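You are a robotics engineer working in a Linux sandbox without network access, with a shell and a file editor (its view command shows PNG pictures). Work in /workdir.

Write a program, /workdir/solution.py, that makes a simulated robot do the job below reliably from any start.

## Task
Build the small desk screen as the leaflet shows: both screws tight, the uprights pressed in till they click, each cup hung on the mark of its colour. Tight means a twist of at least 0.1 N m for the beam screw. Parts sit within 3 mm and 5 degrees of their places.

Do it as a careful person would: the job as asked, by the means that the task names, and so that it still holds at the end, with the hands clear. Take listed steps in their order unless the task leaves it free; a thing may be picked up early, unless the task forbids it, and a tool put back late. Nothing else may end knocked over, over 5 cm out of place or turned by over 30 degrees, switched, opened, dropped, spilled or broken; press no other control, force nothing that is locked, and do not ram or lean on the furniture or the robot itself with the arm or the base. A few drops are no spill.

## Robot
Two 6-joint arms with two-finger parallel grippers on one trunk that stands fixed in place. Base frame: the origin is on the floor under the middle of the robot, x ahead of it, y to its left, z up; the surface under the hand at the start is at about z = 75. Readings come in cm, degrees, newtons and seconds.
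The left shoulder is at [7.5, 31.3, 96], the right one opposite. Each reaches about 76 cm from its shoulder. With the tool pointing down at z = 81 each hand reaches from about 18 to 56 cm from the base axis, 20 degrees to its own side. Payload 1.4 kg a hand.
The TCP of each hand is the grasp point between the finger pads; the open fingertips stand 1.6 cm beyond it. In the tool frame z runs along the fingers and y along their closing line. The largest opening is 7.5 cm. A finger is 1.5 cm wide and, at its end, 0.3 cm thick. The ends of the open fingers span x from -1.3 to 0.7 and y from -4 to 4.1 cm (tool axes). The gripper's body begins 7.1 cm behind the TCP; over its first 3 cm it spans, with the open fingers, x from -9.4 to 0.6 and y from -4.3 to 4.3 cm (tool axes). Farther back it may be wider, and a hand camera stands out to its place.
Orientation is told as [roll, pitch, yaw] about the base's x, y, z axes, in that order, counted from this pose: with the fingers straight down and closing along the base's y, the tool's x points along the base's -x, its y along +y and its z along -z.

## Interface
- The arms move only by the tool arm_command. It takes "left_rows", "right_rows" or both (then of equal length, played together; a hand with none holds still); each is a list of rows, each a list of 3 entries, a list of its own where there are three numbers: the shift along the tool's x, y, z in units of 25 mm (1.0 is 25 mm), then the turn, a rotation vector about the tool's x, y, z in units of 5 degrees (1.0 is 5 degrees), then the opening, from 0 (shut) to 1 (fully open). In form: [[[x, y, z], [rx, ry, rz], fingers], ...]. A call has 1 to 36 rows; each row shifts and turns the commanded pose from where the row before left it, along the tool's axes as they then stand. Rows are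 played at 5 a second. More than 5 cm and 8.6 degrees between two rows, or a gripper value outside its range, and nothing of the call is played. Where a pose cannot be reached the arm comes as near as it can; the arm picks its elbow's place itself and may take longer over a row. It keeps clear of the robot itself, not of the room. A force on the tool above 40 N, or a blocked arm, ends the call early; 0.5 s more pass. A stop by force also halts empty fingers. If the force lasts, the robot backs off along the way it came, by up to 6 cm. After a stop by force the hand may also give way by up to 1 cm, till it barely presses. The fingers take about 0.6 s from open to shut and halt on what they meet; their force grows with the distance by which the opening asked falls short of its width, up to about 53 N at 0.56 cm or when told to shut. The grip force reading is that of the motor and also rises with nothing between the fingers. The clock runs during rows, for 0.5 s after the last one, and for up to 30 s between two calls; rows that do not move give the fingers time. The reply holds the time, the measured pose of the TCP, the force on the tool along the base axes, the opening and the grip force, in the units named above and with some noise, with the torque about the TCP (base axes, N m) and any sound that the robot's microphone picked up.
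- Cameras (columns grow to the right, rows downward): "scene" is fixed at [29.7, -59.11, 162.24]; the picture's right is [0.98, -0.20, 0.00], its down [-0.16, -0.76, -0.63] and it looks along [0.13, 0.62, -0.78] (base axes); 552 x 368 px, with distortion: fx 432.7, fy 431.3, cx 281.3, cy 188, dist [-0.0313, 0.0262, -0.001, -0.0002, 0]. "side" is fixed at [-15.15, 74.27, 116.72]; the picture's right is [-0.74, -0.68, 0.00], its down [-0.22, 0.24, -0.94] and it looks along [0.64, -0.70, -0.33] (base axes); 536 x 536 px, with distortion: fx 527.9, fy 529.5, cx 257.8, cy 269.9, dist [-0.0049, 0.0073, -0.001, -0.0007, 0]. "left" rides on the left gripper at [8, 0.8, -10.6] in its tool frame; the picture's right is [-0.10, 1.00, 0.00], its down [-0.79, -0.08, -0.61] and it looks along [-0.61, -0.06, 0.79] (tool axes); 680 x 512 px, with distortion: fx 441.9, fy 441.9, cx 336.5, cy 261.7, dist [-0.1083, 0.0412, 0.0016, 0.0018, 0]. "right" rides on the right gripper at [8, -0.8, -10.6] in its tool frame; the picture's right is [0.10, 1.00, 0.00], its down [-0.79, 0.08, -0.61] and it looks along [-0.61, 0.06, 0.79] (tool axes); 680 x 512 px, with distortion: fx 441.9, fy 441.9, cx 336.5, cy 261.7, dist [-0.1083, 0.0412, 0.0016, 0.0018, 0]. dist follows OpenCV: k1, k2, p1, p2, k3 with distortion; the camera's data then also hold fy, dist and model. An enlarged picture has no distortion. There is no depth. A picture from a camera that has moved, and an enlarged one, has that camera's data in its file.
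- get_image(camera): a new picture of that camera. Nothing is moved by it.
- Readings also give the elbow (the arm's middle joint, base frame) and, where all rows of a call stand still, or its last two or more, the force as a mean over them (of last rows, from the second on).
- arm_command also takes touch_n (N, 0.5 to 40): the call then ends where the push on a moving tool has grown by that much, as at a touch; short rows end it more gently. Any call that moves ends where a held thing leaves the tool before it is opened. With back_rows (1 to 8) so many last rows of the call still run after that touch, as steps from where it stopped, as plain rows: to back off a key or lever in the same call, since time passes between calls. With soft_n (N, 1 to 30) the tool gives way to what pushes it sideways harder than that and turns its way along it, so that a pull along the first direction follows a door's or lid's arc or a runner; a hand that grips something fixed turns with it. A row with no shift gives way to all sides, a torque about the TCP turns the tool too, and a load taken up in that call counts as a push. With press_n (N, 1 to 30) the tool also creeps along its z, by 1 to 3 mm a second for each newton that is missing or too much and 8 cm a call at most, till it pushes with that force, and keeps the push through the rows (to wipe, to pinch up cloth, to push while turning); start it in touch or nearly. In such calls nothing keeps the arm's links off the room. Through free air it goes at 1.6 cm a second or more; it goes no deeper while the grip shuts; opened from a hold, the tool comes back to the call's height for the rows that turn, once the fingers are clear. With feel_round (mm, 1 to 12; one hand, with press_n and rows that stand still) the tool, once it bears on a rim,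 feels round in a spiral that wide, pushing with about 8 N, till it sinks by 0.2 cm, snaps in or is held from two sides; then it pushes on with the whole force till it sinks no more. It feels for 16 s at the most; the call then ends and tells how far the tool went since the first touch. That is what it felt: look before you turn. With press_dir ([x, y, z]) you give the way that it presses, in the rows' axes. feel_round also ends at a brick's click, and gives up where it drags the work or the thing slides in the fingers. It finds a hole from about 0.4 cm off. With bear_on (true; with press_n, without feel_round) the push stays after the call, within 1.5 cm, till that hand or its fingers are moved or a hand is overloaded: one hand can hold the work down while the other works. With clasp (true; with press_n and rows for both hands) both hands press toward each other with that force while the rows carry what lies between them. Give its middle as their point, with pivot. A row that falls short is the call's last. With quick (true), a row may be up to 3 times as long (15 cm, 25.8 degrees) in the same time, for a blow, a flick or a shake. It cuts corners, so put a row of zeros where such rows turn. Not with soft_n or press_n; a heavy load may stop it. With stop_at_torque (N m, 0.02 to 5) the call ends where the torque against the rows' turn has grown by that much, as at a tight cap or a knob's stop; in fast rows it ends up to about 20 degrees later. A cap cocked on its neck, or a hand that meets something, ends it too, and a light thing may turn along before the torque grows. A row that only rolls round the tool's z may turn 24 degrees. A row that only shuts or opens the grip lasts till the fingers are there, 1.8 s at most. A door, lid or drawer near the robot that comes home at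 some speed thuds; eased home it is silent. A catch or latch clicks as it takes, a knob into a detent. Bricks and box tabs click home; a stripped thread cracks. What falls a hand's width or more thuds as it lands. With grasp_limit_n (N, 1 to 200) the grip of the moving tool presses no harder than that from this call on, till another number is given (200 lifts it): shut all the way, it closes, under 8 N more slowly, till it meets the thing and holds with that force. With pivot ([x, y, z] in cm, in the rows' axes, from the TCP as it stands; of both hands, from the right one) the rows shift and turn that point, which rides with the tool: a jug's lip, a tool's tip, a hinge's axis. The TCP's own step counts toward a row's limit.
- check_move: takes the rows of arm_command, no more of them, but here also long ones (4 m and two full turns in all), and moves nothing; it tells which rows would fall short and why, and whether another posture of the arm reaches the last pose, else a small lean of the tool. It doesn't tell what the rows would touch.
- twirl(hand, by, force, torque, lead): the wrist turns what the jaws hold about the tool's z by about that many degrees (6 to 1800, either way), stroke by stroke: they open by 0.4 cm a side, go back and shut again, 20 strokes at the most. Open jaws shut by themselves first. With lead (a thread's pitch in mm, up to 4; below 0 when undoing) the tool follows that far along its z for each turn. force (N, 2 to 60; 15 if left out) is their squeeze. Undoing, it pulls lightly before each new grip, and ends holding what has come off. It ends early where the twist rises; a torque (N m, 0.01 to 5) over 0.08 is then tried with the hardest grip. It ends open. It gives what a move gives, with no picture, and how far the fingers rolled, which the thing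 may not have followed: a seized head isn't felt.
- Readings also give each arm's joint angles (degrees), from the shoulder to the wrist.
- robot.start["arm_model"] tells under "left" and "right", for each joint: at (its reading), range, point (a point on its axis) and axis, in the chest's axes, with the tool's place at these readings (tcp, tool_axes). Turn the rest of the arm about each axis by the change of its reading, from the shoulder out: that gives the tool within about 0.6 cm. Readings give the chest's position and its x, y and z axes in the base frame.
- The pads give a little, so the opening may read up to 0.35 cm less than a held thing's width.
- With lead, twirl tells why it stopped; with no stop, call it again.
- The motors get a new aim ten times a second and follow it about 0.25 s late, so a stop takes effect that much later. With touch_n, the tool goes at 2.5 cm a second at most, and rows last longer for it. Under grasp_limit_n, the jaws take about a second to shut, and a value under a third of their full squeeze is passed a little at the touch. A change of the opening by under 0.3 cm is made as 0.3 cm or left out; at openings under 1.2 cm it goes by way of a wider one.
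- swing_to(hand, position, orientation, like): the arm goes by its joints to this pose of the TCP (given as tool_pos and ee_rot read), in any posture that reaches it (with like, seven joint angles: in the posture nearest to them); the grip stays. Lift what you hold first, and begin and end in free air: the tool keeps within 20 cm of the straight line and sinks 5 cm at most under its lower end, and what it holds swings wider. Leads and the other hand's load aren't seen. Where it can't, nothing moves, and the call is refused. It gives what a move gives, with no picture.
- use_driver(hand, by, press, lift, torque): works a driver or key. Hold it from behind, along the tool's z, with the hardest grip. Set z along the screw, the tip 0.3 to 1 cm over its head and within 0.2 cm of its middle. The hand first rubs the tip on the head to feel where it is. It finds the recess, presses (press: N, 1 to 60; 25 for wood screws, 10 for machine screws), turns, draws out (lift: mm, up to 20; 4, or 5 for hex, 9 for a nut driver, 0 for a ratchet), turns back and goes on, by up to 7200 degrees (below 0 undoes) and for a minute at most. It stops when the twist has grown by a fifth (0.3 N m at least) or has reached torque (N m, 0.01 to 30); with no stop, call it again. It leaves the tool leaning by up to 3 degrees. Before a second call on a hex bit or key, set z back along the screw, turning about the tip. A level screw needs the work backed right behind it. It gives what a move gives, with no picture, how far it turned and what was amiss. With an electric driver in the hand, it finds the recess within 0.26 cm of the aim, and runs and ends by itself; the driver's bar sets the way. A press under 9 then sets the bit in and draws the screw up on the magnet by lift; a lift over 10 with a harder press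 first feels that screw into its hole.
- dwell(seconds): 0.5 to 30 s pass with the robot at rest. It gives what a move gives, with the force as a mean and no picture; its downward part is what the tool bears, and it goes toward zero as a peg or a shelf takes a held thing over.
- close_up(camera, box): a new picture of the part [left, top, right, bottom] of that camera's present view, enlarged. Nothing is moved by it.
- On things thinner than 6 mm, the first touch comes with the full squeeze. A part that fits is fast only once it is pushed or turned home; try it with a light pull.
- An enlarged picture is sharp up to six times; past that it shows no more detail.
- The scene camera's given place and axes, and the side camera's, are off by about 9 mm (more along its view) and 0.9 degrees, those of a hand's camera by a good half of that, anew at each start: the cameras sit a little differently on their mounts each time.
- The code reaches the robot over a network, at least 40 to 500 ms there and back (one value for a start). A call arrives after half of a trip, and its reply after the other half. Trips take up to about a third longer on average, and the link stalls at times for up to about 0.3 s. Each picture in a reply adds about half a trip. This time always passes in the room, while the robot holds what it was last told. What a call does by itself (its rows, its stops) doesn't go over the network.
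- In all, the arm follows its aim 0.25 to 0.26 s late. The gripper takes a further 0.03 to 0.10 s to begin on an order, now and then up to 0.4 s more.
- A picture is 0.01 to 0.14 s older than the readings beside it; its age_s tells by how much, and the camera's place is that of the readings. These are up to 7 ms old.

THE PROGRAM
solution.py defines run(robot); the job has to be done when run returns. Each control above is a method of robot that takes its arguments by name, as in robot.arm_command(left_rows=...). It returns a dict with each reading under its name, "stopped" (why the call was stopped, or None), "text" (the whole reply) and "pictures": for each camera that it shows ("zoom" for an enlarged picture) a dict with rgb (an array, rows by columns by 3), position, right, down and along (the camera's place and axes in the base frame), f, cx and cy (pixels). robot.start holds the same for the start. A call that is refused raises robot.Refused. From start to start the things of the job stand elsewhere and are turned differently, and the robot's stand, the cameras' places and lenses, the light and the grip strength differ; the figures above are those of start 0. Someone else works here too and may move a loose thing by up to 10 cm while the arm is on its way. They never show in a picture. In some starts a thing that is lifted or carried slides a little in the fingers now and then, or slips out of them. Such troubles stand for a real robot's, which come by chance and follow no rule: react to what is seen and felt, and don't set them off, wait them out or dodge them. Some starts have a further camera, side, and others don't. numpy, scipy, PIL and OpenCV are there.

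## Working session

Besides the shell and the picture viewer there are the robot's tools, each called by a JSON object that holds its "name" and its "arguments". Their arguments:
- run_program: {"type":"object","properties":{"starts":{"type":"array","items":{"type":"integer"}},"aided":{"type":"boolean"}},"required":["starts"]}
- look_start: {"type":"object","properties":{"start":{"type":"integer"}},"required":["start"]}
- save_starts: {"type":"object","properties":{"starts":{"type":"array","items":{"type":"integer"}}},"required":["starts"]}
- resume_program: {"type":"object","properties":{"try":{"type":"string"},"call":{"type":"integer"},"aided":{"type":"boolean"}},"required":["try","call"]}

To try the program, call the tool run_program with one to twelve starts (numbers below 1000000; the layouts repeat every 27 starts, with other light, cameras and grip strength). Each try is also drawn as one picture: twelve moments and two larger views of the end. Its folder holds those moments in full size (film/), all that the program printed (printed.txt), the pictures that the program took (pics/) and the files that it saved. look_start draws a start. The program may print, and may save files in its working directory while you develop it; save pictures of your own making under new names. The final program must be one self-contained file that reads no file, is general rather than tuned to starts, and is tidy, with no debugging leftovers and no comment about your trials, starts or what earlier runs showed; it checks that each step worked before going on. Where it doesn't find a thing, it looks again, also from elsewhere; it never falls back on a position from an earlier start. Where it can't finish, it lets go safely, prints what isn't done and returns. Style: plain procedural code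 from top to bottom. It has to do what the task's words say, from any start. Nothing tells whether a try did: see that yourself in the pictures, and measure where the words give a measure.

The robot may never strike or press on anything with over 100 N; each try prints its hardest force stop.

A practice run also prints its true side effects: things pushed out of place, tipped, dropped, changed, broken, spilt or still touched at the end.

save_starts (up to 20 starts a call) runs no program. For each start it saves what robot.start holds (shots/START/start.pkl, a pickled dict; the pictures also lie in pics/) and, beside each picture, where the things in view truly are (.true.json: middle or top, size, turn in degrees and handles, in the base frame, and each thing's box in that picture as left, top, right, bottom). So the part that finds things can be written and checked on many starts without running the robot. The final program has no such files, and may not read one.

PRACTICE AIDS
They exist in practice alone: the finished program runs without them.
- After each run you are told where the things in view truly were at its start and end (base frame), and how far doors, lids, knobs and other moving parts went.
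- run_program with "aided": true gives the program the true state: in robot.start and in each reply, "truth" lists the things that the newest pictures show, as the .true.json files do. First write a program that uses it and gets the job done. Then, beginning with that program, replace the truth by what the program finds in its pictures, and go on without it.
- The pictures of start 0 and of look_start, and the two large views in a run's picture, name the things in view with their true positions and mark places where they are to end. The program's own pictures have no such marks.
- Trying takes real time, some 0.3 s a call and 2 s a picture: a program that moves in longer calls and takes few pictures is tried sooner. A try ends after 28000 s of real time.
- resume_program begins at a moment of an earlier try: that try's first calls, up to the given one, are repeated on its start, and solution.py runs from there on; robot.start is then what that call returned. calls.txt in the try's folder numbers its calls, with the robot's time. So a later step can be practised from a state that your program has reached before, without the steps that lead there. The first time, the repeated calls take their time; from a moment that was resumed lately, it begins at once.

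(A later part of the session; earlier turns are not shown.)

```bash
cd /workdir/dev && cat find.py
```

```text
from belief import *
# ---------------------------------------------------------------- finding and following things in pictures
# A colour is told against the table's: log red over green, log blue over green, log brightness,
# then how far its hue and its brightness may stray.

COLOURS = {"grey": (-0.16, 0.20, 0.12, 0.07, 0.35), "white": (-0.15, 0.23, 0.58, 0.07, 0.3), "dark": (-0.17, 0.27, -0.55, 0.08, 0.6),
           "teal": (-0.69, 0.24, 0, 0.2, 0.7), "brown": (0.13, 0.08, -0.13, 0.06, 0.5), "beige": (-0.09, 0.11, 0.44, 0.06, 0.3),
           "wood": (0.11, -0.11, 0.14, 0.07, 0.4), "blue": (-0.72, 0.77, 0.1, 0.3, 1), "yellow": (0.08, -1.1, 0.2, 0.5, 1),
           "red": (0.9, 0.14, 0.2, 0.35, 1), "slate": (-0.17, 0.25, -0.35, 0.09, 0.9)}
TABLE_TOP = np.array([[17, -55], [82, 68]])
FURNITURE = {"table": box((19, -90, 60), (100, 90, TABLE)), "shelf": box((-40, -70, 60), (16, 70, 90.5)),
             "trunk": box((-40, -15, 60), (9, 15, 150)), "leaflet": box((67, -40, TABLE), (95, 11, 108)),
             "screwdriver": box((60, -44, TABLE), (70, -12, 78.3))}
GLIMPSES, WELL_SEEN = {}, set()
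FIT_FLOOR = np.diag(np.repeat([0.008, 0.03], 3) ** 2)
END_ON_DOUBT = np.diag(np.square([0.5, 0.02, 0.4, 1, 1.5, 0.1]))


def solids_in_view(hand, skip=()):
    """Everything that may hide something, in the axes of this hand's camera."""
    solids = [solid for other in HANDS for solid in body_solids(arm_frames(other), ARM[other]["width"], other != hand)]
    for name in PLACE:
        if name not in skip:
            T = where(name)
            solids += [(T,) + solid for solid in SHAPES[name]["solids"]]
    to_camera = inverse(camera_pose(hand))
    return [(to_camera @ solid[0],) + solid[1:] for solid in solids]


def rays_through(view, pixels):
    lens = np.array([[view["f"][0], 0, view["centre"][0]], [0, view["f"][1], view["centre"][1]], [0, 0, 1]])
    flat = cv2.undistortPoints(np.asarray(pixels, float)[:, None, :], lens, view["dist"])[:, 0]
    return np.c_[flat, np.ones(len(flat))]


def points_at_height(camera, rays, height):
    rays = rays @ camera[:3, :3].T
    return camera[:3, 3] + rays * ((height - camera[2, 3]) / np.minimum(rays[:, 2], -0.05))[:, None]


def on_table(points):
    return ((points[..., :2] > TABLE_TOP[0]) & (points[..., :2] < TABLE_TOP[1])).all(-1)


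def bare_pixels(hand, view):
    """A mask, at a quarter of the size, of where no known thing stands before the table, and one of the table itself."""
    rows, columns = np.mgrid[2:view["size"][1]:4, 2:view["size"][0]:4]
    camera = camera_pose(hand)
    points = points_at_height(camera, rays_through(view, np.c_[columns.ravel(), rows.ravel()]), TABLE)
    furniture = [(inverse(camera),) + FURNITURE[key] for key in ("shelf", "leaflet")]
    bare = ~hidden(apply(inverse(camera), points), solids_in_view(hand) + furniture)
    return bare.reshape(rows.shape), (bare & on_table(points)).reshape(rows.shape)


def colour_shades(hand, view):
    """The picture's colours against the table's, at a quarter of the size."""
    level = np.log(cv2.blur(view["smooth"], (3, 3))[2::4, 2::4] + 3)
    shades = np.dstack([level[..., 0] - level[..., 1], level[..., 2] - level[..., 1], level.max(2)])
    table = bare_pixels(hand, view)[1]
    return shades - np.median(shades[table] if table.sum() > 200 else shades.reshape(-1, 3), axis=0)


def colour_match(shades, colour):
    red, blue, bright, hue_room, bright_room = COLOURS[colour]
    miss = (((shades - (red, blue, bright)) / (hue_room, hue_room, bright_room)) ** 2).sum(-1)
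    return 1 / (1 + (miss / 2) ** 2)


def quarter_lookup(image, at):
    u, v = np.moveaxis(np.clip(at / 4, 0, np.array(image.shape[1::-1]) - 1).astype(int), -1, 0)
    return image[v, u]


def pose_scores(view, bare, matches, outline, rows, poses, width):
    """How well edges and colours bear out each of many poses, given in the camera's axes."""
    R, p = poses[:, :3, :3].transpose(0, 2, 1), poses[:, None, :3, 3]
    sight = unit(-p @ poses[:, :3, :3] - rows[:, :3])
    round_side = ~rows[:, 6:9].any(1)
    facing = round_side | (np.maximum((sight * rows[:, 6:9]).sum(-1), (sight * rows[:, 9:12]).sum(-1)) > 0.04)
    out = np.where(round_side[:, None], unit(np.cross(rows[:, 3:6], sight)), unit(rows[:, 6:9] + rows[:, 9:12]))
    points, tangent = (rows[:, :3] + rows[:, 12:13] * out) @ R + p, rows[:, 3:6] @ R
    at = project(view, points)
    along = tangent[..., :2] * points[..., 2:] - points[..., :2] * tangent[..., 2:]
    near = 1 / (1 + (edge_misses(view, at, along[..., ::-1] * [-1, 1]) / width) ** 2)
    shown = ((at > 0) & (at < view["size"])).all(-1) & quarter_lookup(bare, at)
    weight = facing * abs(rows[:, 13])
    edge_score = (np.where(shown, near, 0.35) * weight).sum(1) / weight.sum(1)
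    colour_score = 0
    for colour, spots, share in outline["patches"]:
        at = project(view, spots @ R + p)
        shown = ((at > 0) & (at < view["size"])).all(-1) & quarter_lookup(bare, at)
        colour_score += share * np.where(shown, quarter_lookup(matches[colour], at), 0.3).mean(1)
    return edge_score * colour_score / sum(share for _, _, share in outline["patches"])


def likely_places(hand, view, shades, bare, name, rest):
    """The best few places for a thing that lies as the pose rest says, but anywhere and turned any way."""
    outline, camera = SHAPES[name], camera_pose(hand)
    matches = {colour: colour_match(shades, colour) * bare for colour, _, _ in outline["patches"]}
    colour, spots, _ = outline["patches"][0]
    pixels = np.argwhere(matches[colour] > 0.5)[:, ::-1] * 4 + 2
    if len(pixels) < 6:
        return []
    spots = apply(rest, spots[RANDOM.integers(len(spots), size=3000)])
    hits = points_at_height(camera, rays_through(view, pixels[RANDOM.integers(len(pixels), size=3000)]), spots[:, 2])
    yaws = RANDOM.uniform(-180, 180, 3000)
    guesses = np.c_[(hits - (flat_poses(np.c_[0 * hits[:, :2], yaws])[:, :3, :3] @ spots[..., None])[..., 0])[:, :2], yaws]
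    guesses = guesses[on_table(guesses)]
    if len(guesses) < 30:
        return []
    rows = outline["edges"][RANDOM.permutation(len(outline["edges"]))[:110]]
    length = np.ptp(apply(rest, rows[:, :3])[:, :2], axis=0).max()
    scores = pose_scores(view, bare, matches, outline, rows[:50], inverse(camera) @ flat_poses(guesses) @ rest, 10)
    guesses = guesses[np.argsort(-scores)[:24]]
    for stride, width in ((2, 8), (1.5, 6), (1, 5), (0.6, 4), (0.4, 3), (0.2, 3)):
        steps = RANDOM.normal(size=(24, 30, 3)) * RANDOM.uniform(0.1, 1, (24, 30, 3)) * stride * [max(1, length / 12), 1, 120 / length]
        steps[:, 0] = 0
        steps[..., :2] = steps[..., :2] @ flat_poses(guesses)[:, :2, :2].transpose(0, 2, 1)
        tries = guesses[:, None, :] + steps
        scores = pose_scores(view, bare, matches, outline, rows, inverse(camera) @ flat_poses(tries.reshape(-1, 3)) @ rest, width)
        scores = scores.reshape(24, 30)
        guesses, scores = tries[np.arange(24), scores.argmax(1)], scores.max(1)
    best = []
    for k in np.argsort(-scores):
        distinct = all(np.hypot(*(guesses[k] - other)[:2]) > 1.5 or abs(wrap(guesses[k][2] - other[2], outline["period"] or 1)) > 20 for other in best)
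        if scores[k] > max(0.2, 0.7 * scores.max()) and distinct:
            best.append(guesses[k])
    trace("   likely", name, scores.max(), best[:3])  #dbg
    return [flat_poses(guess) @ rest for guess in best[:3]]


def camera_rates(hand, name):
    rates = error_rates(hand)
    rates[:, SLOT[hand, "mount"]] = carry_over(camera_pose(hand))
    return carry_over(inverse(where(name))) @ (error_rates(name) - rates)


def softened(fit, doubt):
    """A fit whose information allows for errors of this covariance, which its pictures don't show."""
    factor = np.linalg.inv(np.eye(6) + fit["matrix"] @ doubt)
    return {**fit, "matrix": factor @ fit["matrix"], "vector": factor @ fit["vector"]}


def fit_outline(views, outline, expected, rates, solids, widening=0, floor=FIT_FLOOR):
    """Fit an outline to the pictures near where the filter expects it, without changing the filter."""
    cover = rates @ COVER @ rates.T + floor + widening
    T = search_pose(views, outline, expected, cover, solids, RANDOM)
    T, matrix, vector, share, count = refine_pose(views, outline, T, expected, cover, solids)
    move = gap(expected, T)
    return softened({"rates": rates, "matrix": matrix, "vector": vector + matrix @ move, "pose": T,
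                     "share": share, "count": count, "surprise": move @ np.linalg.solve(cover, move)}, floor)


def is_end_on(hand, name):
    """A hand's camera sees the slat in that hand end on, and can't tell its height or its tilt."""
    return name in SLATS and CARRIER[name] == hand


def fit_thing(hand, views, name, widening=0):
    """Fit a thing, as one piece with the parts that ride on it."""
    riders, expected = riders_of(name), inverse(camera_pose(hand)) @ where(name)
    floor = FIT_FLOOR * (6 if riders else 1) + END_ON_DOUBT * is_end_on(hand, name)
    return fit_outline(views, group_shape(name, riders), expected, camera_rates(hand, name), solids_in_view(hand, [name, *riders]), widening, floor)


def colour_fit(hand, view, shades, name, T):
    """For a thing at T (in the camera's axes): how well its worst patch has its colour, and whether all are in plain sight."""
    solids, matches, plain = solids_in_view(hand, [name]), [], True
    for colour, spots, _ in SHAPES[name]["patches"]:
        points = apply(T, spots)
        shown = in_picture(view, points, 8) & ~hidden(points, solids)
        plain &= shown.mean() > 0.7 and unit(points.mean(0)) @ camera_pose(hand)[2, :3] < -0.5
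        if shown.mean() > 0.3:
            matches.append(colour_match(quarter_lookup(shades, project(view, points[shown])), colour).mean())
    return min(matches, default=1.0), plain


def follow(hand, views, name, least=0.5, may_slip=False):
    """Correct the filter by what the pictures show of a thing; tells the share of its outline that was there.

    Where it may have slipped, in the fingers or on the table, a clearly better fit farther off is taken.
    """
    fit = fit_thing(hand, views, name)
    may_slip = may_slip and CARRIER[name] in (None, *HANDS) and not is_end_on(hand, name)
    if may_slip and fit["count"] >= 12 and (fit["share"] < 0.75 or fit["surprise"] > 25):
        slip = grip_slip(name, 0.6, 5) if CARRIER[name] else flat_slip(name, 0.8, 4)
        wide = max((fit_thing(hand, views, name, size * slip) for size in (0.1, 1)), key=lambda trial: trial["share"])
        if wide["count"] >= 20 and wide["share"] > max(0.67, 0.12 + fit["share"] * (fit["surprise"] < 40)):
            trace("  SLIPPED", hand, name, fit["share"], fit["surprise"], wide["share"], gap(inverse(camera_pose(hand)) @ where(name), wide["pose"]))  #dbg
            COVER[SLOT[name], SLOT[name]] += slip
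            loosen_arms(0.12)
            fit = wide
    good = fit["count"] >= 12 and fit["share"] >= least and fit["surprise"] < 40
    trace("   follow", hand, name, fit["count"], fit["share"], fit["surprise"], gap(inverse(camera_pose(hand)) @ where(name), fit["pose"]), "" if good else "REJECT") if fit["count"] else 0  #dbg
    if good:
        learn(fit["rates"], fit["matrix"], fit["vector"])
        if fit["count"] > 40 and fit["share"] > 0.65:
            WELL_SEEN.add(name)
    return fit["share"] if good else 0.0


def follow_fingers(hand, view):
    """The fingers in a hand's own picture tell how its camera sits on the mount."""
    expected, rates = inverse(ARM[hand]["mount"]), np.zeros((6, len(COVER)))
    rates[:, SLOT[hand, "mount"]] = -carry_over(ARM[hand]["mount"])
    fit = fit_outline([view], finger_outline(hand, ARM[hand]["width"]), expected, rates, [])
    trace("   fingers", hand, fit["count"], fit["share"], fit["surprise"], gap(camera_mount(hand), inverse(fit["pose"])))  #dbg
    if fit["share"] > 0.5:
        fit = softened(fit, 25 * FIT_FLOOR)
        learn(rates, fit["matrix"], fit["vector"])


def believe_lying(name, place, may_lean):
    """Believe in a thing at about this place; one that has fallen may lean on another."""
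    believe(name, None, place, np.zeros(6))
    loosen_flat(name, 2.5, 5)
    if may_lean:
        size = np.ptp(SHAPES[name]["edges"][:, :3], axis=0)
        loosen(name, [0.3, 0.3, 0.5, min(12, 80 / size[1:].max()), min(12, 80 / size[::2].max()), 1])


def discover(hand, view, shades, name, rests):
    """Search a picture for a thing whose place is not known, and believe in it if outline and colours fit.

    A thing that fits but is not all in plain sight is only noted among the glimpses.
    """
    bare, best = bare_pixels(hand, view)[0], (0.55, None, None, False)
    places = [place for rest in rests for place in likely_places(hand, view, shades, bare, name, rest)]
    if name in CUPS and places:
        places += [places[0] @ shift(y=-HOOK / 2) @ spin(Z, angle) @ shift(y=HOOK / 2) for angle in (90, 180, 270)]
    for twin in [where(other) for other in PLACE if kind_of(other) == kind_of(name)]:
        places = [place for place in places if np.linalg.norm((place - twin)[:3, 3]) > 2.5]
    for place in places:
        believe_lying(name, place, len(rests) > 1)
        rates, sight = camera_rates(hand, name), unit((inverse(place) @ camera_pose(hand))[:3, 3])
        across = np.zeros((6, 6))
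        across[:3, :3] = (np.eye(3) - np.outer(sight, sight)) / 0.7 ** 2
        cover = rates @ COVER @ rates.T + FIT_FLOOR
        fit = fit_thing(hand, [view], name, np.linalg.inv(np.linalg.inv(cover) + across) - cover)
        colour, plain = colour_fit(hand, view, shades, name, fit["pose"])
        merit = fit["share"] * min(1, 0.5 + colour) * (fit["surprise"] < 25) * (fit["count"] >= 10)
        trace("   discover", name, place[:2, 3], yaw_of(place), tilt_of(place), fit["count"], "share", fit["share"], "colour", colour, plain, fit["surprise"], "merit", merit)  #dbg
        sure = plain and fit["count"] > 20 and merit > 0.7 + 3 / fit["count"]
        best = max(best, (merit - 0.06 * (tilt_of(place) > 45), place, fit, sure), key=lambda entry: entry[0])
        forget(name)
    merit, place, fit, sure = best
    if sure:
        believe_lying(name, place, len(rests) > 1)
        learn(fit["rates"], fit["matrix"], fit["vector"])
    elif fit:
        GLIMPSES.setdefault(name, []).append((merit * fit["count"] ** 0.3, place))
```

```bash
cd /workdir/dev && cat survey.py look.py handle.py
```

```text
from look import *
# ---------------------------------------------------------------- looking for things

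LAID_OUT = ["foot", "beam", "rail", *CUPS, *SLATS[::-1], *SPACERS, "group"]
ZONES = [("left", 58, 5), ("right", 38, -14), ("left", 60, 33), ("right", 52, -20), ("left", 35, 30)]
TUMBLES = {"spacer": [(X, 0), (X, 90)], "screw": [(X, 83)], "upright": [(X, 90), (Y, 90)], "slat": [(X, 90), (X, 0)],
           "beam": [(X, 0), (X, 90)], "rail": [(X, 0), (X, 90), (X, -90), (X, 180)], "cup": [(X, 0), (X, 90), (Y, 90), (Y, -90)]}
ON_THE_HOOK = {"pen": [(X, -72)], "clip": [(X, -56), (X, 174)], "note": [(X, -65), (X, 174)]}


def lying_ways(name, fallen=False):
    """The ways in which a part can be laid on the bare table, or can have fallen there."""
    turns = [spin(*tumble) for tumble in TUMBLES.get(kind_of(name), [(X, 0)]) + ON_THE_HOOK.get(name, []) * fallen]
    edges = SHAPES[name]["edges"]
    return [shift(z=TABLE - (apply(T, edges[:, :3])[:, 2] - edges[:, 12] * edges[:, 6:9].any(1)).min()) @ T for T in turns]


def search_from(robot, hand, points, distances, wanted, across=None):
    """Look at these points of the table, follow the known things there and search for the wanted ones."""
    goal = viewpoint(hand, points, distances, 55, across=across, margin=2.2)
    if goal is None or not travel(robot, hand, goal):
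        return
    view = take_view(robot, hand)
    for name in riders_of(None):
        follow(hand, [view], name, 0.65)
    shades = colour_shades(hand, view)
    for name, ways in wanted.items():
        if name not in PLACE:
            discover(hand, view, shades, name, ways)
    show(hand, [view])  #dbg


def zone_points(x, y, depth=9, width=21):
    return [(x + a * depth, y + b * width, TABLE + 2) for a, b in product((-1, 0, 1), repeat=2)]


def nearer_hand(point):
    hand = "left" if point[1] > 0 else "right"
    return OTHER[hand] if held_by(hand) else hand


def seek(robot, wanted, zones, rounds=3):
    """Search the zones for things, given with the ways they may lie, and look closer at whatever was only glimpsed."""
    GLIMPSES.clear()
    for number, (hand, points) in enumerate(rounds * zones):
        if all(name in PLACE for name in wanted):
            break
        search_from(robot, hand, points, (30, 60), wanted, None if number < len(zones) else RANDOM.normal(size=3))
        for name in list(wanted) * ((number + 1) % len(zones) == 0):
            for _, place in sorted(GLIMPSES.pop(name, []), key=lambda glimpse: -glimpse[0])[:2]:
                if name not in PLACE:
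                    points = apply(place, 1.15 * outer_points(name))
                    search_from(robot, nearer_hand(place[:3, 3]), points[RANDOM.integers(len(points), size=24)], (22, 55), wanted)
    return all(name in PLACE for name in wanted)


def ungroup(base, riders):
    """Tell a thing and the parts that ride on it apart."""
    believe(base, "group", np.eye(4), np.zeros(6))
    attach(base, None)
    forget("group")
    for name, place in riders.items():
        believe(name, base, place, [0.05, 0.05, 0.03, 1, 1, 2] if base == "block" else [0.04, 0.04, 0.04, 0.3, 0.3, 0.3])


def table_zones():
    return [(hand, zone_points(x, y)) for hand, x, y in ZONES]


def survey(robot):
    """Find all the parts, keeping above whatever may stand on the table."""
    FIXTURES["unseen"] = (np.eye(4), [box((24, -55, TABLE), (80, 60, 93))])
    for hand in HANDS:
        set_grip(robot, hand, 5)
        follow_fingers(hand, take_view(robot, hand))
        set_grip(robot, hand, 0.5)
    SHAPES["group"] = group_shape("block", FITTINGS)
    if not seek(robot, {name: [shift(z=TABLE + 0.6 * (name in SLATS))] for name in LAID_OUT}, table_zones()):
        return False
    ungroup("block", FITTINGS)
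    FIXTURES["rest"] = (sorted(map(where, SLATS), key=lambda T: T[0, 3])[1], REST)
    del FIXTURES["unseen"]
    return True


def is_confirmed(robot, name):
    """Look at a thing that was just found from another side, and forget it if it doesn't fit from there."""
    points, hand = apply(where(name), 1.15 * outer_points(name)), nearer_hand(where(name)[:3, 3])
    sight = (where(name) - camera_pose(hand))[:3, 3]
    goal = viewpoint(hand, points[RANDOM.integers(len(points), size=24)], (22, 55), 50, across=sight, skip=[name], margin=2.2)
    if goal is not None and travel(robot, hand, goal):
        view = take_view(robot, hand)
        for other in riders_of(None):
            if not follow(hand, [view], other, 0.62) and other == name:
                forget(name)
        show(hand, [view])  #dbg
    return name in PLACE


def find_again(robot, name):
    """Search for a thing that is no longer where it was, together with what rides on it; first near that place."""
    last, riders, ways = where(name), riders_of(name), lying_ways(name, True)
    if CARRIER[name] is None and tilt_of(last) < 8 and name != "foot":
        ways = [shift(z=last[2, 3])] + [way for way in ways if abs(way - shift(z=last[2, 3])).max() > 0.2]
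    top = max(apply(where(other), outer_points(other))[:, 2].max() for other in [name, *riders])
    points = apply(last, outer_points(name))
    low, high = points.min(0) - 10, points.max(0) + 10
    FIXTURES["unseen"] = (np.eye(4), [box((*low[:2], TABLE), (*high[:2], TABLE + 7 if CARRIER[name] in HANDS else top))])
    for other in [*riders, name]:
        forget(other)
    target = "group" if riders else name
    SHAPES["group"] = group_shape(name, riders)
    near = zone_points(*last[:2, 3], *(high - low)[:2] / 3)
    zones = [(hand, near) for hand in (nearer_hand(last[:3, 3]), nearer_hand(last[:3, 3] + 20 * Y))]
    trace("FIND AGAIN", name, last[:3, 3])  #dbg
    for hand in HANDS:
        if not held_by(hand):
            set_grip(robot, hand, 0.5)
    for last_try in (False, False, True):
        found = seek(robot, {target: ways}, zones[:1], 2) or seek(robot, {target: ways}, zones[1:] + table_zones(), 2)
        if not found or last_try or is_confirmed(robot, target):
            break
    if found and riders:
        ungroup(name, riders)
    del FIXTURES["unseen"]
    trace("FOUND", name, found, *([where(name)[:3, 3], tilt_of(where(name)), against_truth()] if found else []))  #dbg
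    return found
from plan import *
# ---------------------------------------------------------------- looking


def take_view(robot, hand):
    loosen_arms(0.025)
    return make_view(robot.get_image(camera=hand)["pictures"][hand])


def take_close_views(robot, hand, view, spots):
    """Enlarged pictures round spots, each a point of the room and a radius."""
    views = []
    for point, radius in spots:
        point = apply(inverse(camera_pose(hand)), [point])
        half = np.clip(radius * view["f"][0] / max(point[0, 2], 1), 45, 200) * view["size"] / view["size"][1]
        if in_picture(view, point)[0] and half[1] < 200:
            middle = np.clip(project(view, point)[0], half, view["size"] - half)
            corners = np.r_[middle - half, middle + half].round().astype(int).tolist()
            views.append(make_view(robot.close_up(camera=hand, box=corners)["pictures"]["zoom"]))
    return views


def look(robot, hand, names, spots=()):
    """Take pictures with one hand and follow these things in them; tells the share of each that was seen."""
    view = take_view(robot, hand)
    views = [view] + take_close_views(robot, hand, view, spots)
    shares = {name: follow(hand, views, name, 0.5, True) for name in names}
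    show(hand, views)  #dbg
    return shares


def viewpoint(hand, points, distances, steepness, others=None, across=None, skip=(), margin=3.5):
    """Joint readings from which the hand's camera sees the points well, or None.

    The camera looks down at about the given steepness, across a given direction if one is given,
    and the arm keeps clear of the other one at each of the readings others.
    """
    count, middle = 10000, np.mean(points, 0)
    azimuth, rise = RANDOM.uniform(-np.pi, np.pi, count), np.radians(np.clip(RANDOM.normal(steepness, 15, count), 8, 88))
    sight = np.c_[np.cos(azimuth) * np.cos(rise), np.sin(azimuth) * np.cos(rise), -np.sin(rise)]
    distance = RANDOM.uniform(*distances, count)
    right = unit(np.cross(sight, Z))
    cameras = np.zeros((count, 4, 4)) + np.eye(4)
    aside = Rotation.from_euler("zyx", RANDOM.normal((0, 0, -17), (30, 14, 6), (count, 3)), degrees=True).as_matrix()
    cameras[:, :3, :3] = np.stack([right, np.cross(sight, right), sight], -1) @ aside
    cameras[:, :3, 3] = middle - sight * distance[:, None]
    reads, room = reading_for(hand, cameras @ inverse(ARM[hand]["mount"]))
    local = (np.array(points) - cameras[:, None, :3, 3]) @ cameras[:, :3, :3]
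    u, v = abs(local[..., 0]) / np.maximum(local[..., 2], 1), local[..., 1] / np.maximum(local[..., 2], 1)
    framed = ((u < 0.7) & (abs(v) < 0.54) & ((v < -0.16) | (u > 0.22 + 0.8 * v + ARM[hand]["width"] / 26))).mean(1)
    merit = 3 * framed - distance / 30 - abs(np.degrees(rise) - steepness) / 50
    merit -= (joint_distance(reads, ARM[hand]["read"]) + joint_distance(reads, HOME)) / 150
    if across is not None:
        merit += abs(np.cross(unit(sight * [1, 1, 0]), unit(across * [1, 1, 0]))[:, 2])
    ranked, order = np.array([k for k in np.argsort(-merit) if room[k] > 5]), []
    for first in range(0, min(len(ranked), 1200), 150):
        if len(order) < 20:
            some = ranked[first:first + 150]
            order += list(some[clearance(hand, reads[some], ARM[hand]["width"], surroundings(hand), load_points(hand), others) > margin])
    other = OTHER[hand]
    solids = body_solids(arm_frames(other, None if others is None else others[0]), ARM[other]["width"], True)
    solids += [(where(name),) + solid for name in PLACE if name not in skip for solid in SHAPES[name]["solids"]]
    order = order[:30]
    for k in order:
        merit[k] -= 3 * hidden(local[k], [(inverse(cameras[k]) @ solid[0],) + solid[1:] for solid in solids]).mean()
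    trace("  viewpoint", hand, middle, len(order), *([] if not len(order) else [cameras[max(order, key=merit.__getitem__)][:3, 3], merit[order].max(), framed[max(order, key=merit.__getitem__)]]))  #dbg
    return reads[max(order, key=merit.__getitem__)] if order else None
from grasp import *
# ---------------------------------------------------------------- taking and setting down

GENTLE = {"slat": 30, "cup": 25}
PINCH_ROOM = np.array([0.2, 0.12, 0.12, 2, 2, 2])


def neighbours(name):
    """The things on the table nearest to this one, which steady the camera's pose in a picture of it."""
    others = [other for other in riders_of(None) if other != name]
    return sorted(others, key=lambda other: np.linalg.norm((where(name) - where(other))[:3, 3]))[:3]


def go_home(robot, hand):
    home = HOME + [35 * SIDE[hand], 0, 0, 0, 0, 0]
    return joint_distance(ARM[hand]["read"], home) < 3 or travel(robot, hand, home)


def tool_for(name, place):
    """The pose of the tool at which the part that it holds is at this place in the room."""
    return place @ inverse(PLACE[name])


def small_spot(name):
    return [(where(name)[:3, 3], 2.5)] if name in SCREWS else []


def is_there(robot, hand, name):
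    """Look whether a thing is still where it was, and learn its place more exactly."""
    view = take_view(robot, hand)
    views = [view] + take_close_views(robot, hand, view, small_spot(name))
    for other in neighbours(name):
        follow(hand, views, other, 0.65, other == CARRIER[name])
    loosen(name, [0.05, 0.05, 0.02, 2 if name in SLATS else 0.2, 0.1, 0.3])
    share = follow(hand, views, name, 0.63 if name in CUPS else 0.55, True)
    show(hand, views)  #dbg
    trace("  is there", name, share)  #dbg
    return share > 0


def draw_back(robot, hand):
    glide(robot, hand, way_out(hand, where(hand), ARM[hand]["width"], surroundings(hand)), 0.6)


def inspect(robot, name):
    """Look at a thing from up to two good viewpoints; tells whether it is there."""
    points = apply(where(name), 1.15 * outer_points(name))
    for across in (None, RANDOM.normal(size=3)):
        hand = nearer_hand(points.mean(0))
        goal = viewpoint(hand, points[RANDOM.integers(len(points), size=24)], (20, 55), 50, across=across, skip=[name])
        if goal is not None and travel(robot, hand, goal) and is_there(robot, hand, name):
            return True
    return False


def relocate(robot, name):
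    """Make sure where a thing is that was not seen in its place; tells whether it is known again."""
    if CARRIER[name] in HANDS:
        return still_held(robot, CARRIER[name], name)
    for thing in (CARRIER[name], name):
        if thing and not inspect(robot, thing):
            return find_again(robot, thing)
    return True


def call_the_roll(robot, names):
    """Make sure that these things are still in their places, and search for those that aren't."""
    WELL_SEEN.clear()
    for name in names:
        if name in PLACE and name not in WELL_SEEN:
            relocate(robot, name)
    trace("ROLL", names)  #dbg


def things_near(name, place, distance):
    """The other things on the table that would be nearer than this to a part at this place."""
    points = apply(place, outer_points(name))
    return [other for other in riders_of(None)
            if other != name and thing_distance(points, where(other), SHAPES[other]["solids"]).min() < distance]


def reach_for(robot, name, grasp):
    """Bring the open fingers round a thing; tells whether that went as planned."""
    hand, tool, opening = grasp["hand"], grasp["tool"], opening_for(grasp["width"])
    if CARRIER[name] != OTHER[hand]:
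        go_home(robot, OTHER[hand])
    before = where(name)
    above = gap(before @ tool, way_out(hand, before @ tool, opening, surroundings(hand)))
    ARM[hand]["grip"] = opening
    if not travel_to(robot, hand, before @ tool @ nudge(above)):
        return False
    for part in (1, 0.3):
        if part < 1 or np.linalg.norm(gap(where(hand), where(name) @ tool @ nudge(above))[:3]) > 1.5:
            glide(robot, hand, where(name) @ tool @ nudge(above * part))
        if not is_there(robot, hand, name):
            glide(robot, hand, where(name) @ tool @ nudge(above))
            relocate(robot, name)
            return False
    glide(robot, hand, shift(z=0.15) @ where(name) @ tool, 0.5)
    settle(robot, hand, where(name) @ tool, np.eye(4), PINCH_ROOM * (0.4 if name in SCREWS else 1))
    return True


def let_go(robot, hand, name, carrier):
    """Open the fingers and draw the hand away."""
    relax(robot, hand)
    if CARRIER[name] == hand:
        attach(name, carrier)
    set_grip(robot, hand, opening_for(ARM[hand]["held"]), grasp_limit_n=200)
    draw_back(robot, hand)


def grip(robot, name, grasp):
    """Shut the fingers on a thing; tells whether they stopped at its width."""
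    hand = grasp["hand"]
    set_grip(robot, hand, 0, grasp_limit_n=GENTLE.get(kind_of(name), 200))
    play(robot, hand, [ARM[hand]["aim"]] * 3)
    ARM[hand].update(held=grasp["width"], dropped=False)
    trace("  gripped", name, ARM[hand]["width"], grasp["width"], gap(where(name) @ grasp["tool"], where(hand)))  #dbg
    return abs(ARM[hand]["width"] - grasp["width"] + 0.15) < 0.5


def still_held(robot, hand, name):
    """Check that a part is in the hand yet, and search for it if it has slipped out."""
    if not ARM[hand]["dropped"] and ARM[hand]["width"] > ARM[hand]["held"] - 0.7:
        return True
    trace("DROPPED", name, ARM[hand]["width"], where(name)[:3, 3], truth_list())  #dbg
    checkpoint("dropped_" + name)  #dbg
    take_aim(robot, hand)
    find_again(robot, name)
    return False


def take(robot, name, grasp, lift=4):
    """Pick a part up, or take it from the other hand; tells whether it is in the hand."""
    hand, giver = grasp["hand"], CARRIER[name]
    ARM[hand]["missed"].append(where(name) @ grasp["tool"])
    if not reach_for(robot, name, grasp):
        return False
    if not grip(robot, name, grasp):
        let_go(robot, hand, name, None)
        relocate(robot, name)
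        return False
    ARM[hand]["missed"].pop()
    attach(name, hand)
    loosen(name, [0.12, 0.12, 0.08, 3 if name in SLATS else 1.5, 1.5, 1.5])
    if name in SLATS:
        suppose(name, hand, inverse(grasp["tool"]), [9, 0.1, 9, 0.7, 90, 0.5])
    if giver in HANDS:
        let_go(robot, giver, name, hand)
        go_home(robot, giver)
    else:
        glide(robot, hand, shift(z=1.5) @ where(hand), 0.4)
        glide(robot, hand, shift(z=lift - 1.5) @ where(hand), 0.6)
    if not still_held(robot, hand, name):
        return False
    look(robot, hand, [name], small_spot(name))
    trace("  in hand", name, gap(inverse(grasp["tool"]), PLACE[name]), ARM[hand]["width"])  #dbg
    return True


def carry(robot, hand, name, place):
    """Carry the part in the hand through free air to this place; tells whether it got there."""
    for _ in range(3):
        arrived = travel_to(robot, hand, tool_for(name, place))
        if not still_held(robot, hand, name):
            return False
        loosen_grip(name, 0.12, 1)
        if arrived:
            return True
    return False


def set_down(robot, hand, name, place):
    """Carry a part to a place on the table and leave it there."""
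    if not carry(robot, hand, name, shift(z=3) @ place):
        return False
    look(robot, hand, [name])
    glide(robot, hand, tool_for(name, shift(z=-0.3) @ place), 0.4)
    let_go(robot, hand, name, None)
    loosen(name, [0.3, 0.3, 0.3, 2, 2, 2])
    suppose(name, None, place, np.where(np.tile(abs(place[2, :3]) > 0.9, 2), [0.01] * 3 + [90] * 3, [9] * 3 + [0.02] * 3))
    return is_there(robot, hand, name) or relocate(robot, name)


def put_aside(robot, hand):
    """Put down whatever the hand still holds, at the nearest free place that it reaches, and the right way up if it rests so."""
    name = held_by(hand)
    if not name:
        return
    standing = [shift(z=TABLE - SHAPES[name]["edges"][:, 2].min())]
    for ways in (lying_ways(name), standing)[::1 if name in SCREWS + UPRIGHTS else -1]:
        poses, cost = (column[:1500] for column in free_places(name, ways, surroundings(None, [name, "table"])))
        ease = tool_ease(hand, poses @ inverse(PLACE[name]), ARM[hand]["held"], surroundings(hand), ROUGH)
        for choice in np.argsort(cost - 2 * np.minimum(ease, 6))[:3]:
            if ease[choice] > 0:
                set_down(robot, hand, name, poses[choice])
            if not held_by(hand):
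                return


def pass_over(robot, name, place, needs):
    """Lift a fallen part with one hand and take it from there with the other; gives that hand's grasp if it worked."""
    plans = [plan for plan in (choose_meeting(hand, name, place, needs) for hand in HANDS) if plan]
    if not plans:
        return None
    giving, taking = max(plans, key=lambda plan: plan[0]["appeal"])
    if take(robot, name, giving) and carry(robot, giving["hand"], name, giving["goal"]):
        look(robot, giving["hand"], [name])
        for _ in range(2):
            if CARRIER.get(name) == giving["hand"] and take(robot, name, taking):
                return taking
    put_aside(robot, giving["hand"])
    return None


def pick_up(robot, name, place, needs, lift=4):
    """Take a part in a way that suits the place that it is to go to; gives the grasp if it worked."""
    grasp = best_grasp(name, place @ likenesses(name), needs)
    if grasp["appeal"] < HOPELESS:
        return pass_over(robot, name, place, needs) if has_fallen(name) else None
    return grasp if take(robot, name, grasp, lift) else None


def move_part(robot, name, place):
    """Bring a part to another place on the table, unless something has been moved there; tells whether it is there."""
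    call_the_roll(robot, things_near(name, place, 10))
    if things_near(name, place, 0.8):
        return False
    grasp = pick_up(robot, name, place, ROUGH)
    moved = bool(grasp) and set_down(robot, grasp["hand"], name, grasp["goal"])
    for hand in HANDS:
        put_aside(robot, hand)
    return moved
```

```bash
cd /workdir/dev && cat build.py devrun.py offl.py x6.py x5.py mk.py trace0.py
```

```text
from screw import *
# ---------------------------------------------------------------- building the screen


def clicked(reply):
    return any(sound in line for line in reply["text"].split("\n") if line.startswith("heard") for sound in ("snap", "click"))


def push(robot, hand, force, point):
    """Push down with a point of the tool for a moment, and ease off again."""
    read = ARM[hand]["read"]
    rest, lead = rest_aim(hand, read), force_lead(hand, read, -force * Z, point)
    reply = play(robot, hand, [rest + part * lead for part in (0.3, 0.6, 0.85, 1, 1, 1, 1, 0.6, 0.3, 0)])
    trace("PUSH", force, reply[hand + "_ft_force"], ARM[hand]["read"] - read, clicked(reply))  #dbg
    return reply


def press_home(robot, hand, name):
    """Push the upright in the hand down its own axis, harder and harder, till it clicks."""
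    return any(clicked(push(robot, hand, force, PLACE[name][:3, 3])) for force in range(14, 43, 4))


def centre_cup(robot, hand, name, eyes):
    """Shift a cup that is hooked over the rail to the middle of its mark, and let it down there."""
    tip = shift(0, CUPS[name][1] - HOOK / 2, CUPS[name][2])
    for _ in range(4):
        settle(robot, hand, shift(z=0.25) @ seat_of(name) @ tip, PLACE[name] @ tip, [0.05, 0.15, 0.12, 2, 0.8, 2])
        dip(robot, hand, name, 0.05)
        watch(robot, name, eyes)
        if abs(gap(seat_of(name) @ tip, where(name) @ tip)[0]) < 0.1:
            break


def centre_screw(robot, hand, name, eyes):
    """Shift a screw that stands in the beam's hole to the axis of its stud; the beam comes along."""
    for _ in range(3):
        goal = where("foot") @ SEATS[name] @ shift(z=SCREW_START + 0.1)
        trace("CENTRE", gap(goal, where(name)), gap(where("foot") @ SEATS["beam"], where("beam")))  #dbg
        if np.linalg.norm(gap(goal, where(name))[:2]) < 0.08:
            break
        settle(robot, hand, goal, PLACE[name], [0.04, 0.04, 0.12, 2, 2, 90])
        loosen_flat("beam", 0.06, 0.3)
        watch(robot, name, eyes)


def suppose_seated(name, doubt):
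    seat = inverse(where("foot")) @ seat_of(name) @ shift(z=SCREW_START * (name in SCREWS))
    relabel(name, spin(Z, -gap(seat, PLACE[name])[5] * (name in SPACERS + SCREWS)))
    suppose(name, "foot", seat, doubt)


def is_seated(robot, name):
    """Look whether a part that was left in its seat sits right there; of them all, only a cup can have fallen out."""
    tips = apply(where(name), tips_of(name))
    points = [tip + offset for tip in tips for offset in 2.5 * np.array([X, -X, Y, -Y, Z])]
    span = np.linalg.norm(tips[0] - tips[-1])
    for hand in ("left", "right", "left"):
        go_home(robot, OTHER[hand])
        goal = viewpoint(hand, points, (18 + span / 2, 32 + span), 35, skip=[name], margin=2.5)
        if goal is not None and travel(robot, hand, goal) and watch(robot, name, [hand])["part"]:
            trace("CHECK", name, seat_miss(name), tip_misses(name))  #dbg
            room = np.array([1.5, 0.8, 0.6]) if name in SLATS else 0.35
            return (np.maximum(tip_misses(name), -tip_misses(name) * [1, 1, 0]) < room).all() and abs(seat_miss(name)[3:5]).max() < 5
    if name in CUPS:
        find_again(robot, name)
    return name not in CUPS


def put(robot, name):
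    """Take a part and leave it in its seat; tells whether it is in."""
    if CARRIER[name] not in HANDS and not fetch(robot, name):
        return False
    hand = CARRIER[name]
    eyes = present(robot, hand, name)
    if not eyes or not all(pass_gate(robot, hand, name, eyes, *gate) for gate in gates_of(name)):
        return False
    checkpoint("entered_" + name)  #dbg
    height = {"screw": SCREW_START + 0.1, "upright": 0.1, "cup": 0.5}.get(kind_of(name), 0)
    lower(robot, hand, name, eyes, height)
    if not still_held(robot, hand, name) or not is_down_to(name, height + 0.6):
        return False
    if name in CUPS:
        centre_cup(robot, hand, name, eyes)
    if name in SCREWS:
        centre_screw(robot, hand, name, eyes)
    if name in UPRIGHTS and not press_home(robot, hand, name):
        return False
    go_home(robot, OTHER[hand])
    let_go(robot, hand, name, "foot")
    loosen(name, [0.15, 0.15, 0.4, 2, 2, 2])
    after_contact(hand)
    suppose_seated(name, [0.03, 0.03, 0.1, 0.5, 0.5, 1] if name in SCREWS else [0.3, 0.15, 0.3, 1.5, 1, 1])
    if name in SCREWS:
        checkpoint("in_" + name)  #dbg
        return tighten(robot, hand, name)
    if not is_seated(robot, name) and name not in UPRIGHTS:
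        return False
    if name not in CUPS:
        suppose_seated(name, [0.03, 0.03, 0.03, 0.15, 0.15, 0.7] if name in UPRIGHTS else [0.1, 0.07, 0.03, 0.3, 0.15, 0.3])
    return True


def lift_out(robot, hand):
    """Raise a part that hasn't gone into its seat till it is clear of it."""
    name = held_by(hand)
    if "foot" in PLACE and np.linalg.norm(seat_miss(name)[:2]) < 5:
        glide(robot, hand, shift(z=max(entry_of(name) + 2 - tip_misses(name)[:, 2].min(), 0)) @ where(hand), 0.4)


def do_step(robot, name):
    """Fit one part, trying again where that fails, and with a fresh grasp every other time; tells whether it is in."""
    for attempt in range(6):
        if name not in PLACE or "foot" not in PLACE:
            break
        done = tighten(robot, "left", name) if name in SCREWS and CARRIER[name] == "foot" else put(robot, name)
        trace("PUT", name, done, [r for r in against_truth() if r[0] == name])  #dbg
        if done:
            return True
        if CARRIER.get(name) in HANDS:
            lift_out(robot, CARRIER[name])
            if attempt % 2 and name not in SCREWS + UPRIGHTS:
                put_aside(robot, CARRIER[name])
    return False


def build(robot, undone):
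    """Do the steps in their order, and strike each from the list once it is done."""
    if not survey(robot):
        return
    checkpoint("survey")  #dbg
    clear_the_way(robot)
    if not haul_foot(robot):
        return
    call_the_roll(robot, ["block", *IN_THE_WAY])
    checkpoint("haul")  #dbg
    assemble(robot, undone)


def assemble(robot, undone):
    while undone:
        trace("=====", undone[0])  #dbg
        if not do_step(robot, undone[0]):
            break
        checkpoint("done_" + undone[0])  #dbg
        undone.pop(0)


def job(robot):
    undone = list(SEATS)
    begin_belief(robot.start)
    begin_driving(robot)
    try:
        build(robot, undone)
    except Exception as trouble:
        trace(__import__("traceback").format_exc())  #dbg
        print("Stopped by", repr(trouble))
    for hand in HANDS:
        put_aside(robot, hand)
        go_home(robot, hand)
    print("Not done: " + ", ".join(undone) if undone else "The desk screen is built.")
from build import *
import pickle,time as _time,os,copy,traceback
DEV={'n':0,'t':0,'truth':{},'views':[],'pic':None,'draw':True,'log':[]}
KIND={'screen foot':('foot',2.4),'round spacer':('spacer',1.5),'short beam':('beam',1.2),'felt slat':('slat',2.2),'top rail':('rail',0.7),'grooved upright':('upright',6.75),'beam screw':('screw',-0.8),'fittings block':('block',1.1),'pen cup':('pen',4.4),'clip cup':('clip',2.7),'note cup':('note',3.4)}
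class Proxy:
    def __init__(s,r): s.r=r; s.start=r.start; s.Refused=r.Refused
    def __getattr__(s,n):
        def f(**k):
            DEV['n']+=1
            if DEV['t']>DEV.get('cap',6000): raise TimeoutError('cap')
            r=getattr(s.r,n)(**k); DEV['t']=r.get('time',DEV['t'])
            if r.get('truth'): DEV['truth']=r['truth']
            if r.get('pictures'): DEV['pic']=(DEV['n'],{kk:v for kk,v in list(r['pictures'].values())[0].items() if kk!='rgb'})
            extra=[l for l in r['text'].split('\n') if not l.startswith(('stops so far','time','left_','right_','chest','left joints','right joints','truth'))]
            if extra and n not in('get_image','close_up'): trace('REPLY',DEV['n'],n,' | '.join(extra)[:600])
            DEV['reply']=r
            DEV['log'].append((DEV['n'],n,{a:b for a,b in k.items() if 'rows' not in a},{a:b for a,b in r.items() if a not in('pictures','text','truth')},{h:ARM[h].get('aim') for h in ARM}))
            return r
        return f
def keep_view(hand): DEV['views'].append((hand,{h:(ARM[h]['read'].copy(),ARM[h]['width']) for h in HANDS},DEV['pic']))
def overlay(hand,view):
    im=view['smooth']; im=(255*(np.clip(im/np.percentile(im,99.5),0,1))**0.7).astype(np.uint8)[...,::-1].copy()
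    Ci=inverse(camera_pose(hand))
    for name in PLACE:
        T=Ci@where(name); e=visible_edges(view,SHAPES[name],T,[],spacing=7)
        if len(e['local'])==0: continue
        e=visible_edges(view,SHAPES[name],T,solids_in_view(hand,[name]),spacing=7)
        if len(e['local'])==0: continue
        at,n,_,_=edge_pixels(view,e,T); off,there,_=find_edges(view,at,n,2)
        for p,ok in zip(at,there&(abs(off)<1.3)): cv2.circle(im,(int(p[0]*8),int(p[1]*8)),7,(0,255,0) if ok else (0,0,255),-1,cv2.LINE_AA,3)
    return im
def show(hand,views):
    trace('  SHOW',DEV['n']-len(views)+1,hand,len(views),'t',DEV['t'])
    if DEV['draw']:
        for i,v in enumerate(views): cv2.imwrite(f"ov_{DEV['n']-len(views)+1+i:04d}_{hand}.jpg",overlay(hand,v))
def against_truth(things=None):
    things=things or DEV['truth']; things=things.get('things',things) if isinstance(things,dict) else things
    out=[]
    for name in PLACE:
        T=where(name); best=None
        for t in things:
            if t['name'] in KIND and KIND[t['name']][0] in name.split():
                d=apply(T,(0,0,KIND[t['name']][1]))-t['centre']
                if best is None or np.linalg.norm(d)<np.linalg.norm(best[0]): best=(d,wrap(yaw_of(T)-t['yaw'],SHAPES[name]['period'] or 1e-3),t['tilt'])
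        if best: out.append((name,)+best)
    return out
STATE=['ARM','PLACE','CARRIER','FIXTURES','NOTES']
def checkpoint(tag):
    trace('CHECKPOINT',tag,'call',DEV['n'],'t',DEV['t'],'cpu',_time.process_time())
    pickle.dump(({k:globals()[k] for k in STATE if k in globals()},COVER,DEV['n']),open(f'cp_{tag}.pkl','wb'))
def restore(path):
    st,cov,DEV['n']=pickle.load(open(path,'rb')); COVER[:]=cov
    for k,v in st.items():
        if k in STATE: globals()[k].clear(); globals()[k].update(v)
    for h in ARM: ARM[h].setdefault('lost',False); ARM[h].setdefault('dropped',False); ARM[h].setdefault('held',0); ARM[h].setdefault('refused',[]); ARM[h].setdefault('missed',[])
def harness(robot,body):
    TRACE.append(open('trace.txt','w')); robot=Proxy(robot); cv2.setNumThreads(1)
    try: body(robot)
    except Exception: trace(traceback.format_exc()); print(traceback.format_exc()[-700:])
    finally:
        pickle.dump((DEV['views'],DEV['log']),open('log.pkl','wb')); trace('END calls',DEV['n'],'t',DEV['t'],'cpu',_time.process_time())
def truth_list():
    t=DEV['truth']; return t.get('things',t) if isinstance(t,dict) else t
def final_truth(robot):
    things={}
    for cam in ('scene','left','right'):
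        robot.get_image(camera=cam)
        for t in truth_list(): things[(t['name'],tuple(t['centre']))]=t
    foot=[t for t in things.values() if t['name']=='screen foot']
    if foot:
        F=flat_pose(*foot[0]['centre'][:2],foot[0]['yaw'])
        trace('FINAL',[(t['name'].split()[0],apply(inverse(F),t['centre']),t['tilt']) for t in things.values() if t['name'] in KIND and t['centre'][2]>77.25 and t is not foot[0]])
def screws_truth():
    return [(x['centre'][2],x['yaw']) for x in truth_list() if x['name']=='beam screw' and x['centre'][2]>79]
from devrun import *
import json,glob,mont
np.set_printoptions(precision=2,suppress=True,linewidth=190)
def picmap(run):
    calls=[int(l.split()[0]) for l in open(f'/workdir/runs/{run}/calls.txt') if 'get_image' in l or 'close_up' in l]
    fs=sorted((f for f in glob.glob(f'/workdir/runs/{run}/pics/*.json') if '/000_' not in f and 'true' not in f),key=lambda f:int(f.split('/')[-1].split('_')[0]))
    return dict(zip(calls[::-1],fs[::-1]))
def pic(run,n):
    f=picmap(run)[n]; p=json.load(open(f)); p['rgb']=cv2.imread(f[:-4]+'png')[...,::-1]; return p
def lastpics(run,call,k=4): return sorted(n for n in picmap(run) if n<=call)[-k:]
def cp(run,tag): restore(f'/workdir/runs/{run}/cp_{tag}.pkl'); return DEV['n']
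def draw(view,items):
    im=view['smooth']; im=(255*(np.clip(im/np.percentile(im,99.5),0,1))**0.7).astype(np.uint8)[...,::-1].copy()
    for o,T,sol in items:
        e=visible_edges(view,o,T,sol,spacing=7)
        if len(e['local'])==0: continue
        at,n,_,_=edge_pixels(view,e,T); off,there,_=find_edges(view,at,n,3)
        for p,q,o_,ok in zip(at,n,off,there):
            cv2.circle(im,(int(p[0]*8),int(p[1]*8)),7,(0,255,0) if ok else (0,0,255),-1,cv2.LINE_AA,3)
            if ok: r=p+q*o_*10; cv2.line(im,(int(p[0]*8),int(p[1]*8)),(int(r[0]*8),int(r[1]*8)),(0,255,255),1,cv2.LINE_AA,3)
    return im
def body(robot):
    begin_belief(robot.start); begin_driving(robot); ok=survey(robot); robot.get_image(camera='scene'); trace('RESULT',ok,[n for n in LAID_OUT if n not in PLACE],against_truth())
def run(robot): harness(robot,body)
def body(robot):
    restore('/workdir/runs/044_start89/cp_in_screw 1.pkl'); DEV['n']=551
    take_readings(robot.start); ARM['left']['grip']=2.6; take_aim(robot,'left'); after_contact('left')
    watch_head(robot,'left','screw 1')
    glide(robot,'left',shift(z=3)@where('left'),0.6)
    assemble(robot,['screw 1']); final_truth(robot)
def run(robot): harness(robot,body)
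import sys,re
MODS='geo shapes see kin parts belief find move plan look survey grasp handle haul mate screw build'.split()
args=sys.argv[1:]
final='--final' in args
args=[a for a in args if a!='--final']
out=''
for f in ([] if final else ['trace0'])+MODS+args:
    s=open('/workdir/dev/'+f+'.py').read()
    s=re.sub(r'(?m)^from \w+ import \*\n','',s)
    if final: s=re.sub(r'(?m)^.*#dbg\n','',s)
    out+=('\n\n' if out else '')+s
if final: out=out.replace('def job(robot):','def run(robot):')
open('/workdir/solution.py','w').write(out)
import numpy as _np
TRACE=[]
def _fmt(x):
    if isinstance(x,(float,_np.floating)): return f'{x:.2f}'
    if isinstance(x,_np.ndarray): return '['+' '.join(f'{v:.2f}' for v in x.ravel())+']'
    if isinstance(x,(list,tuple)): return '('+' '.join(_fmt(v) for v in x)+')'
    return str(x)
def trace(*a):
    s=' '.join(_fmt(x) for x in a)
    if TRACE: TRACE[0].write(s+'\n'); TRACE[0].flush()
def show(*a): pass
def checkpoint(*a): pass
```

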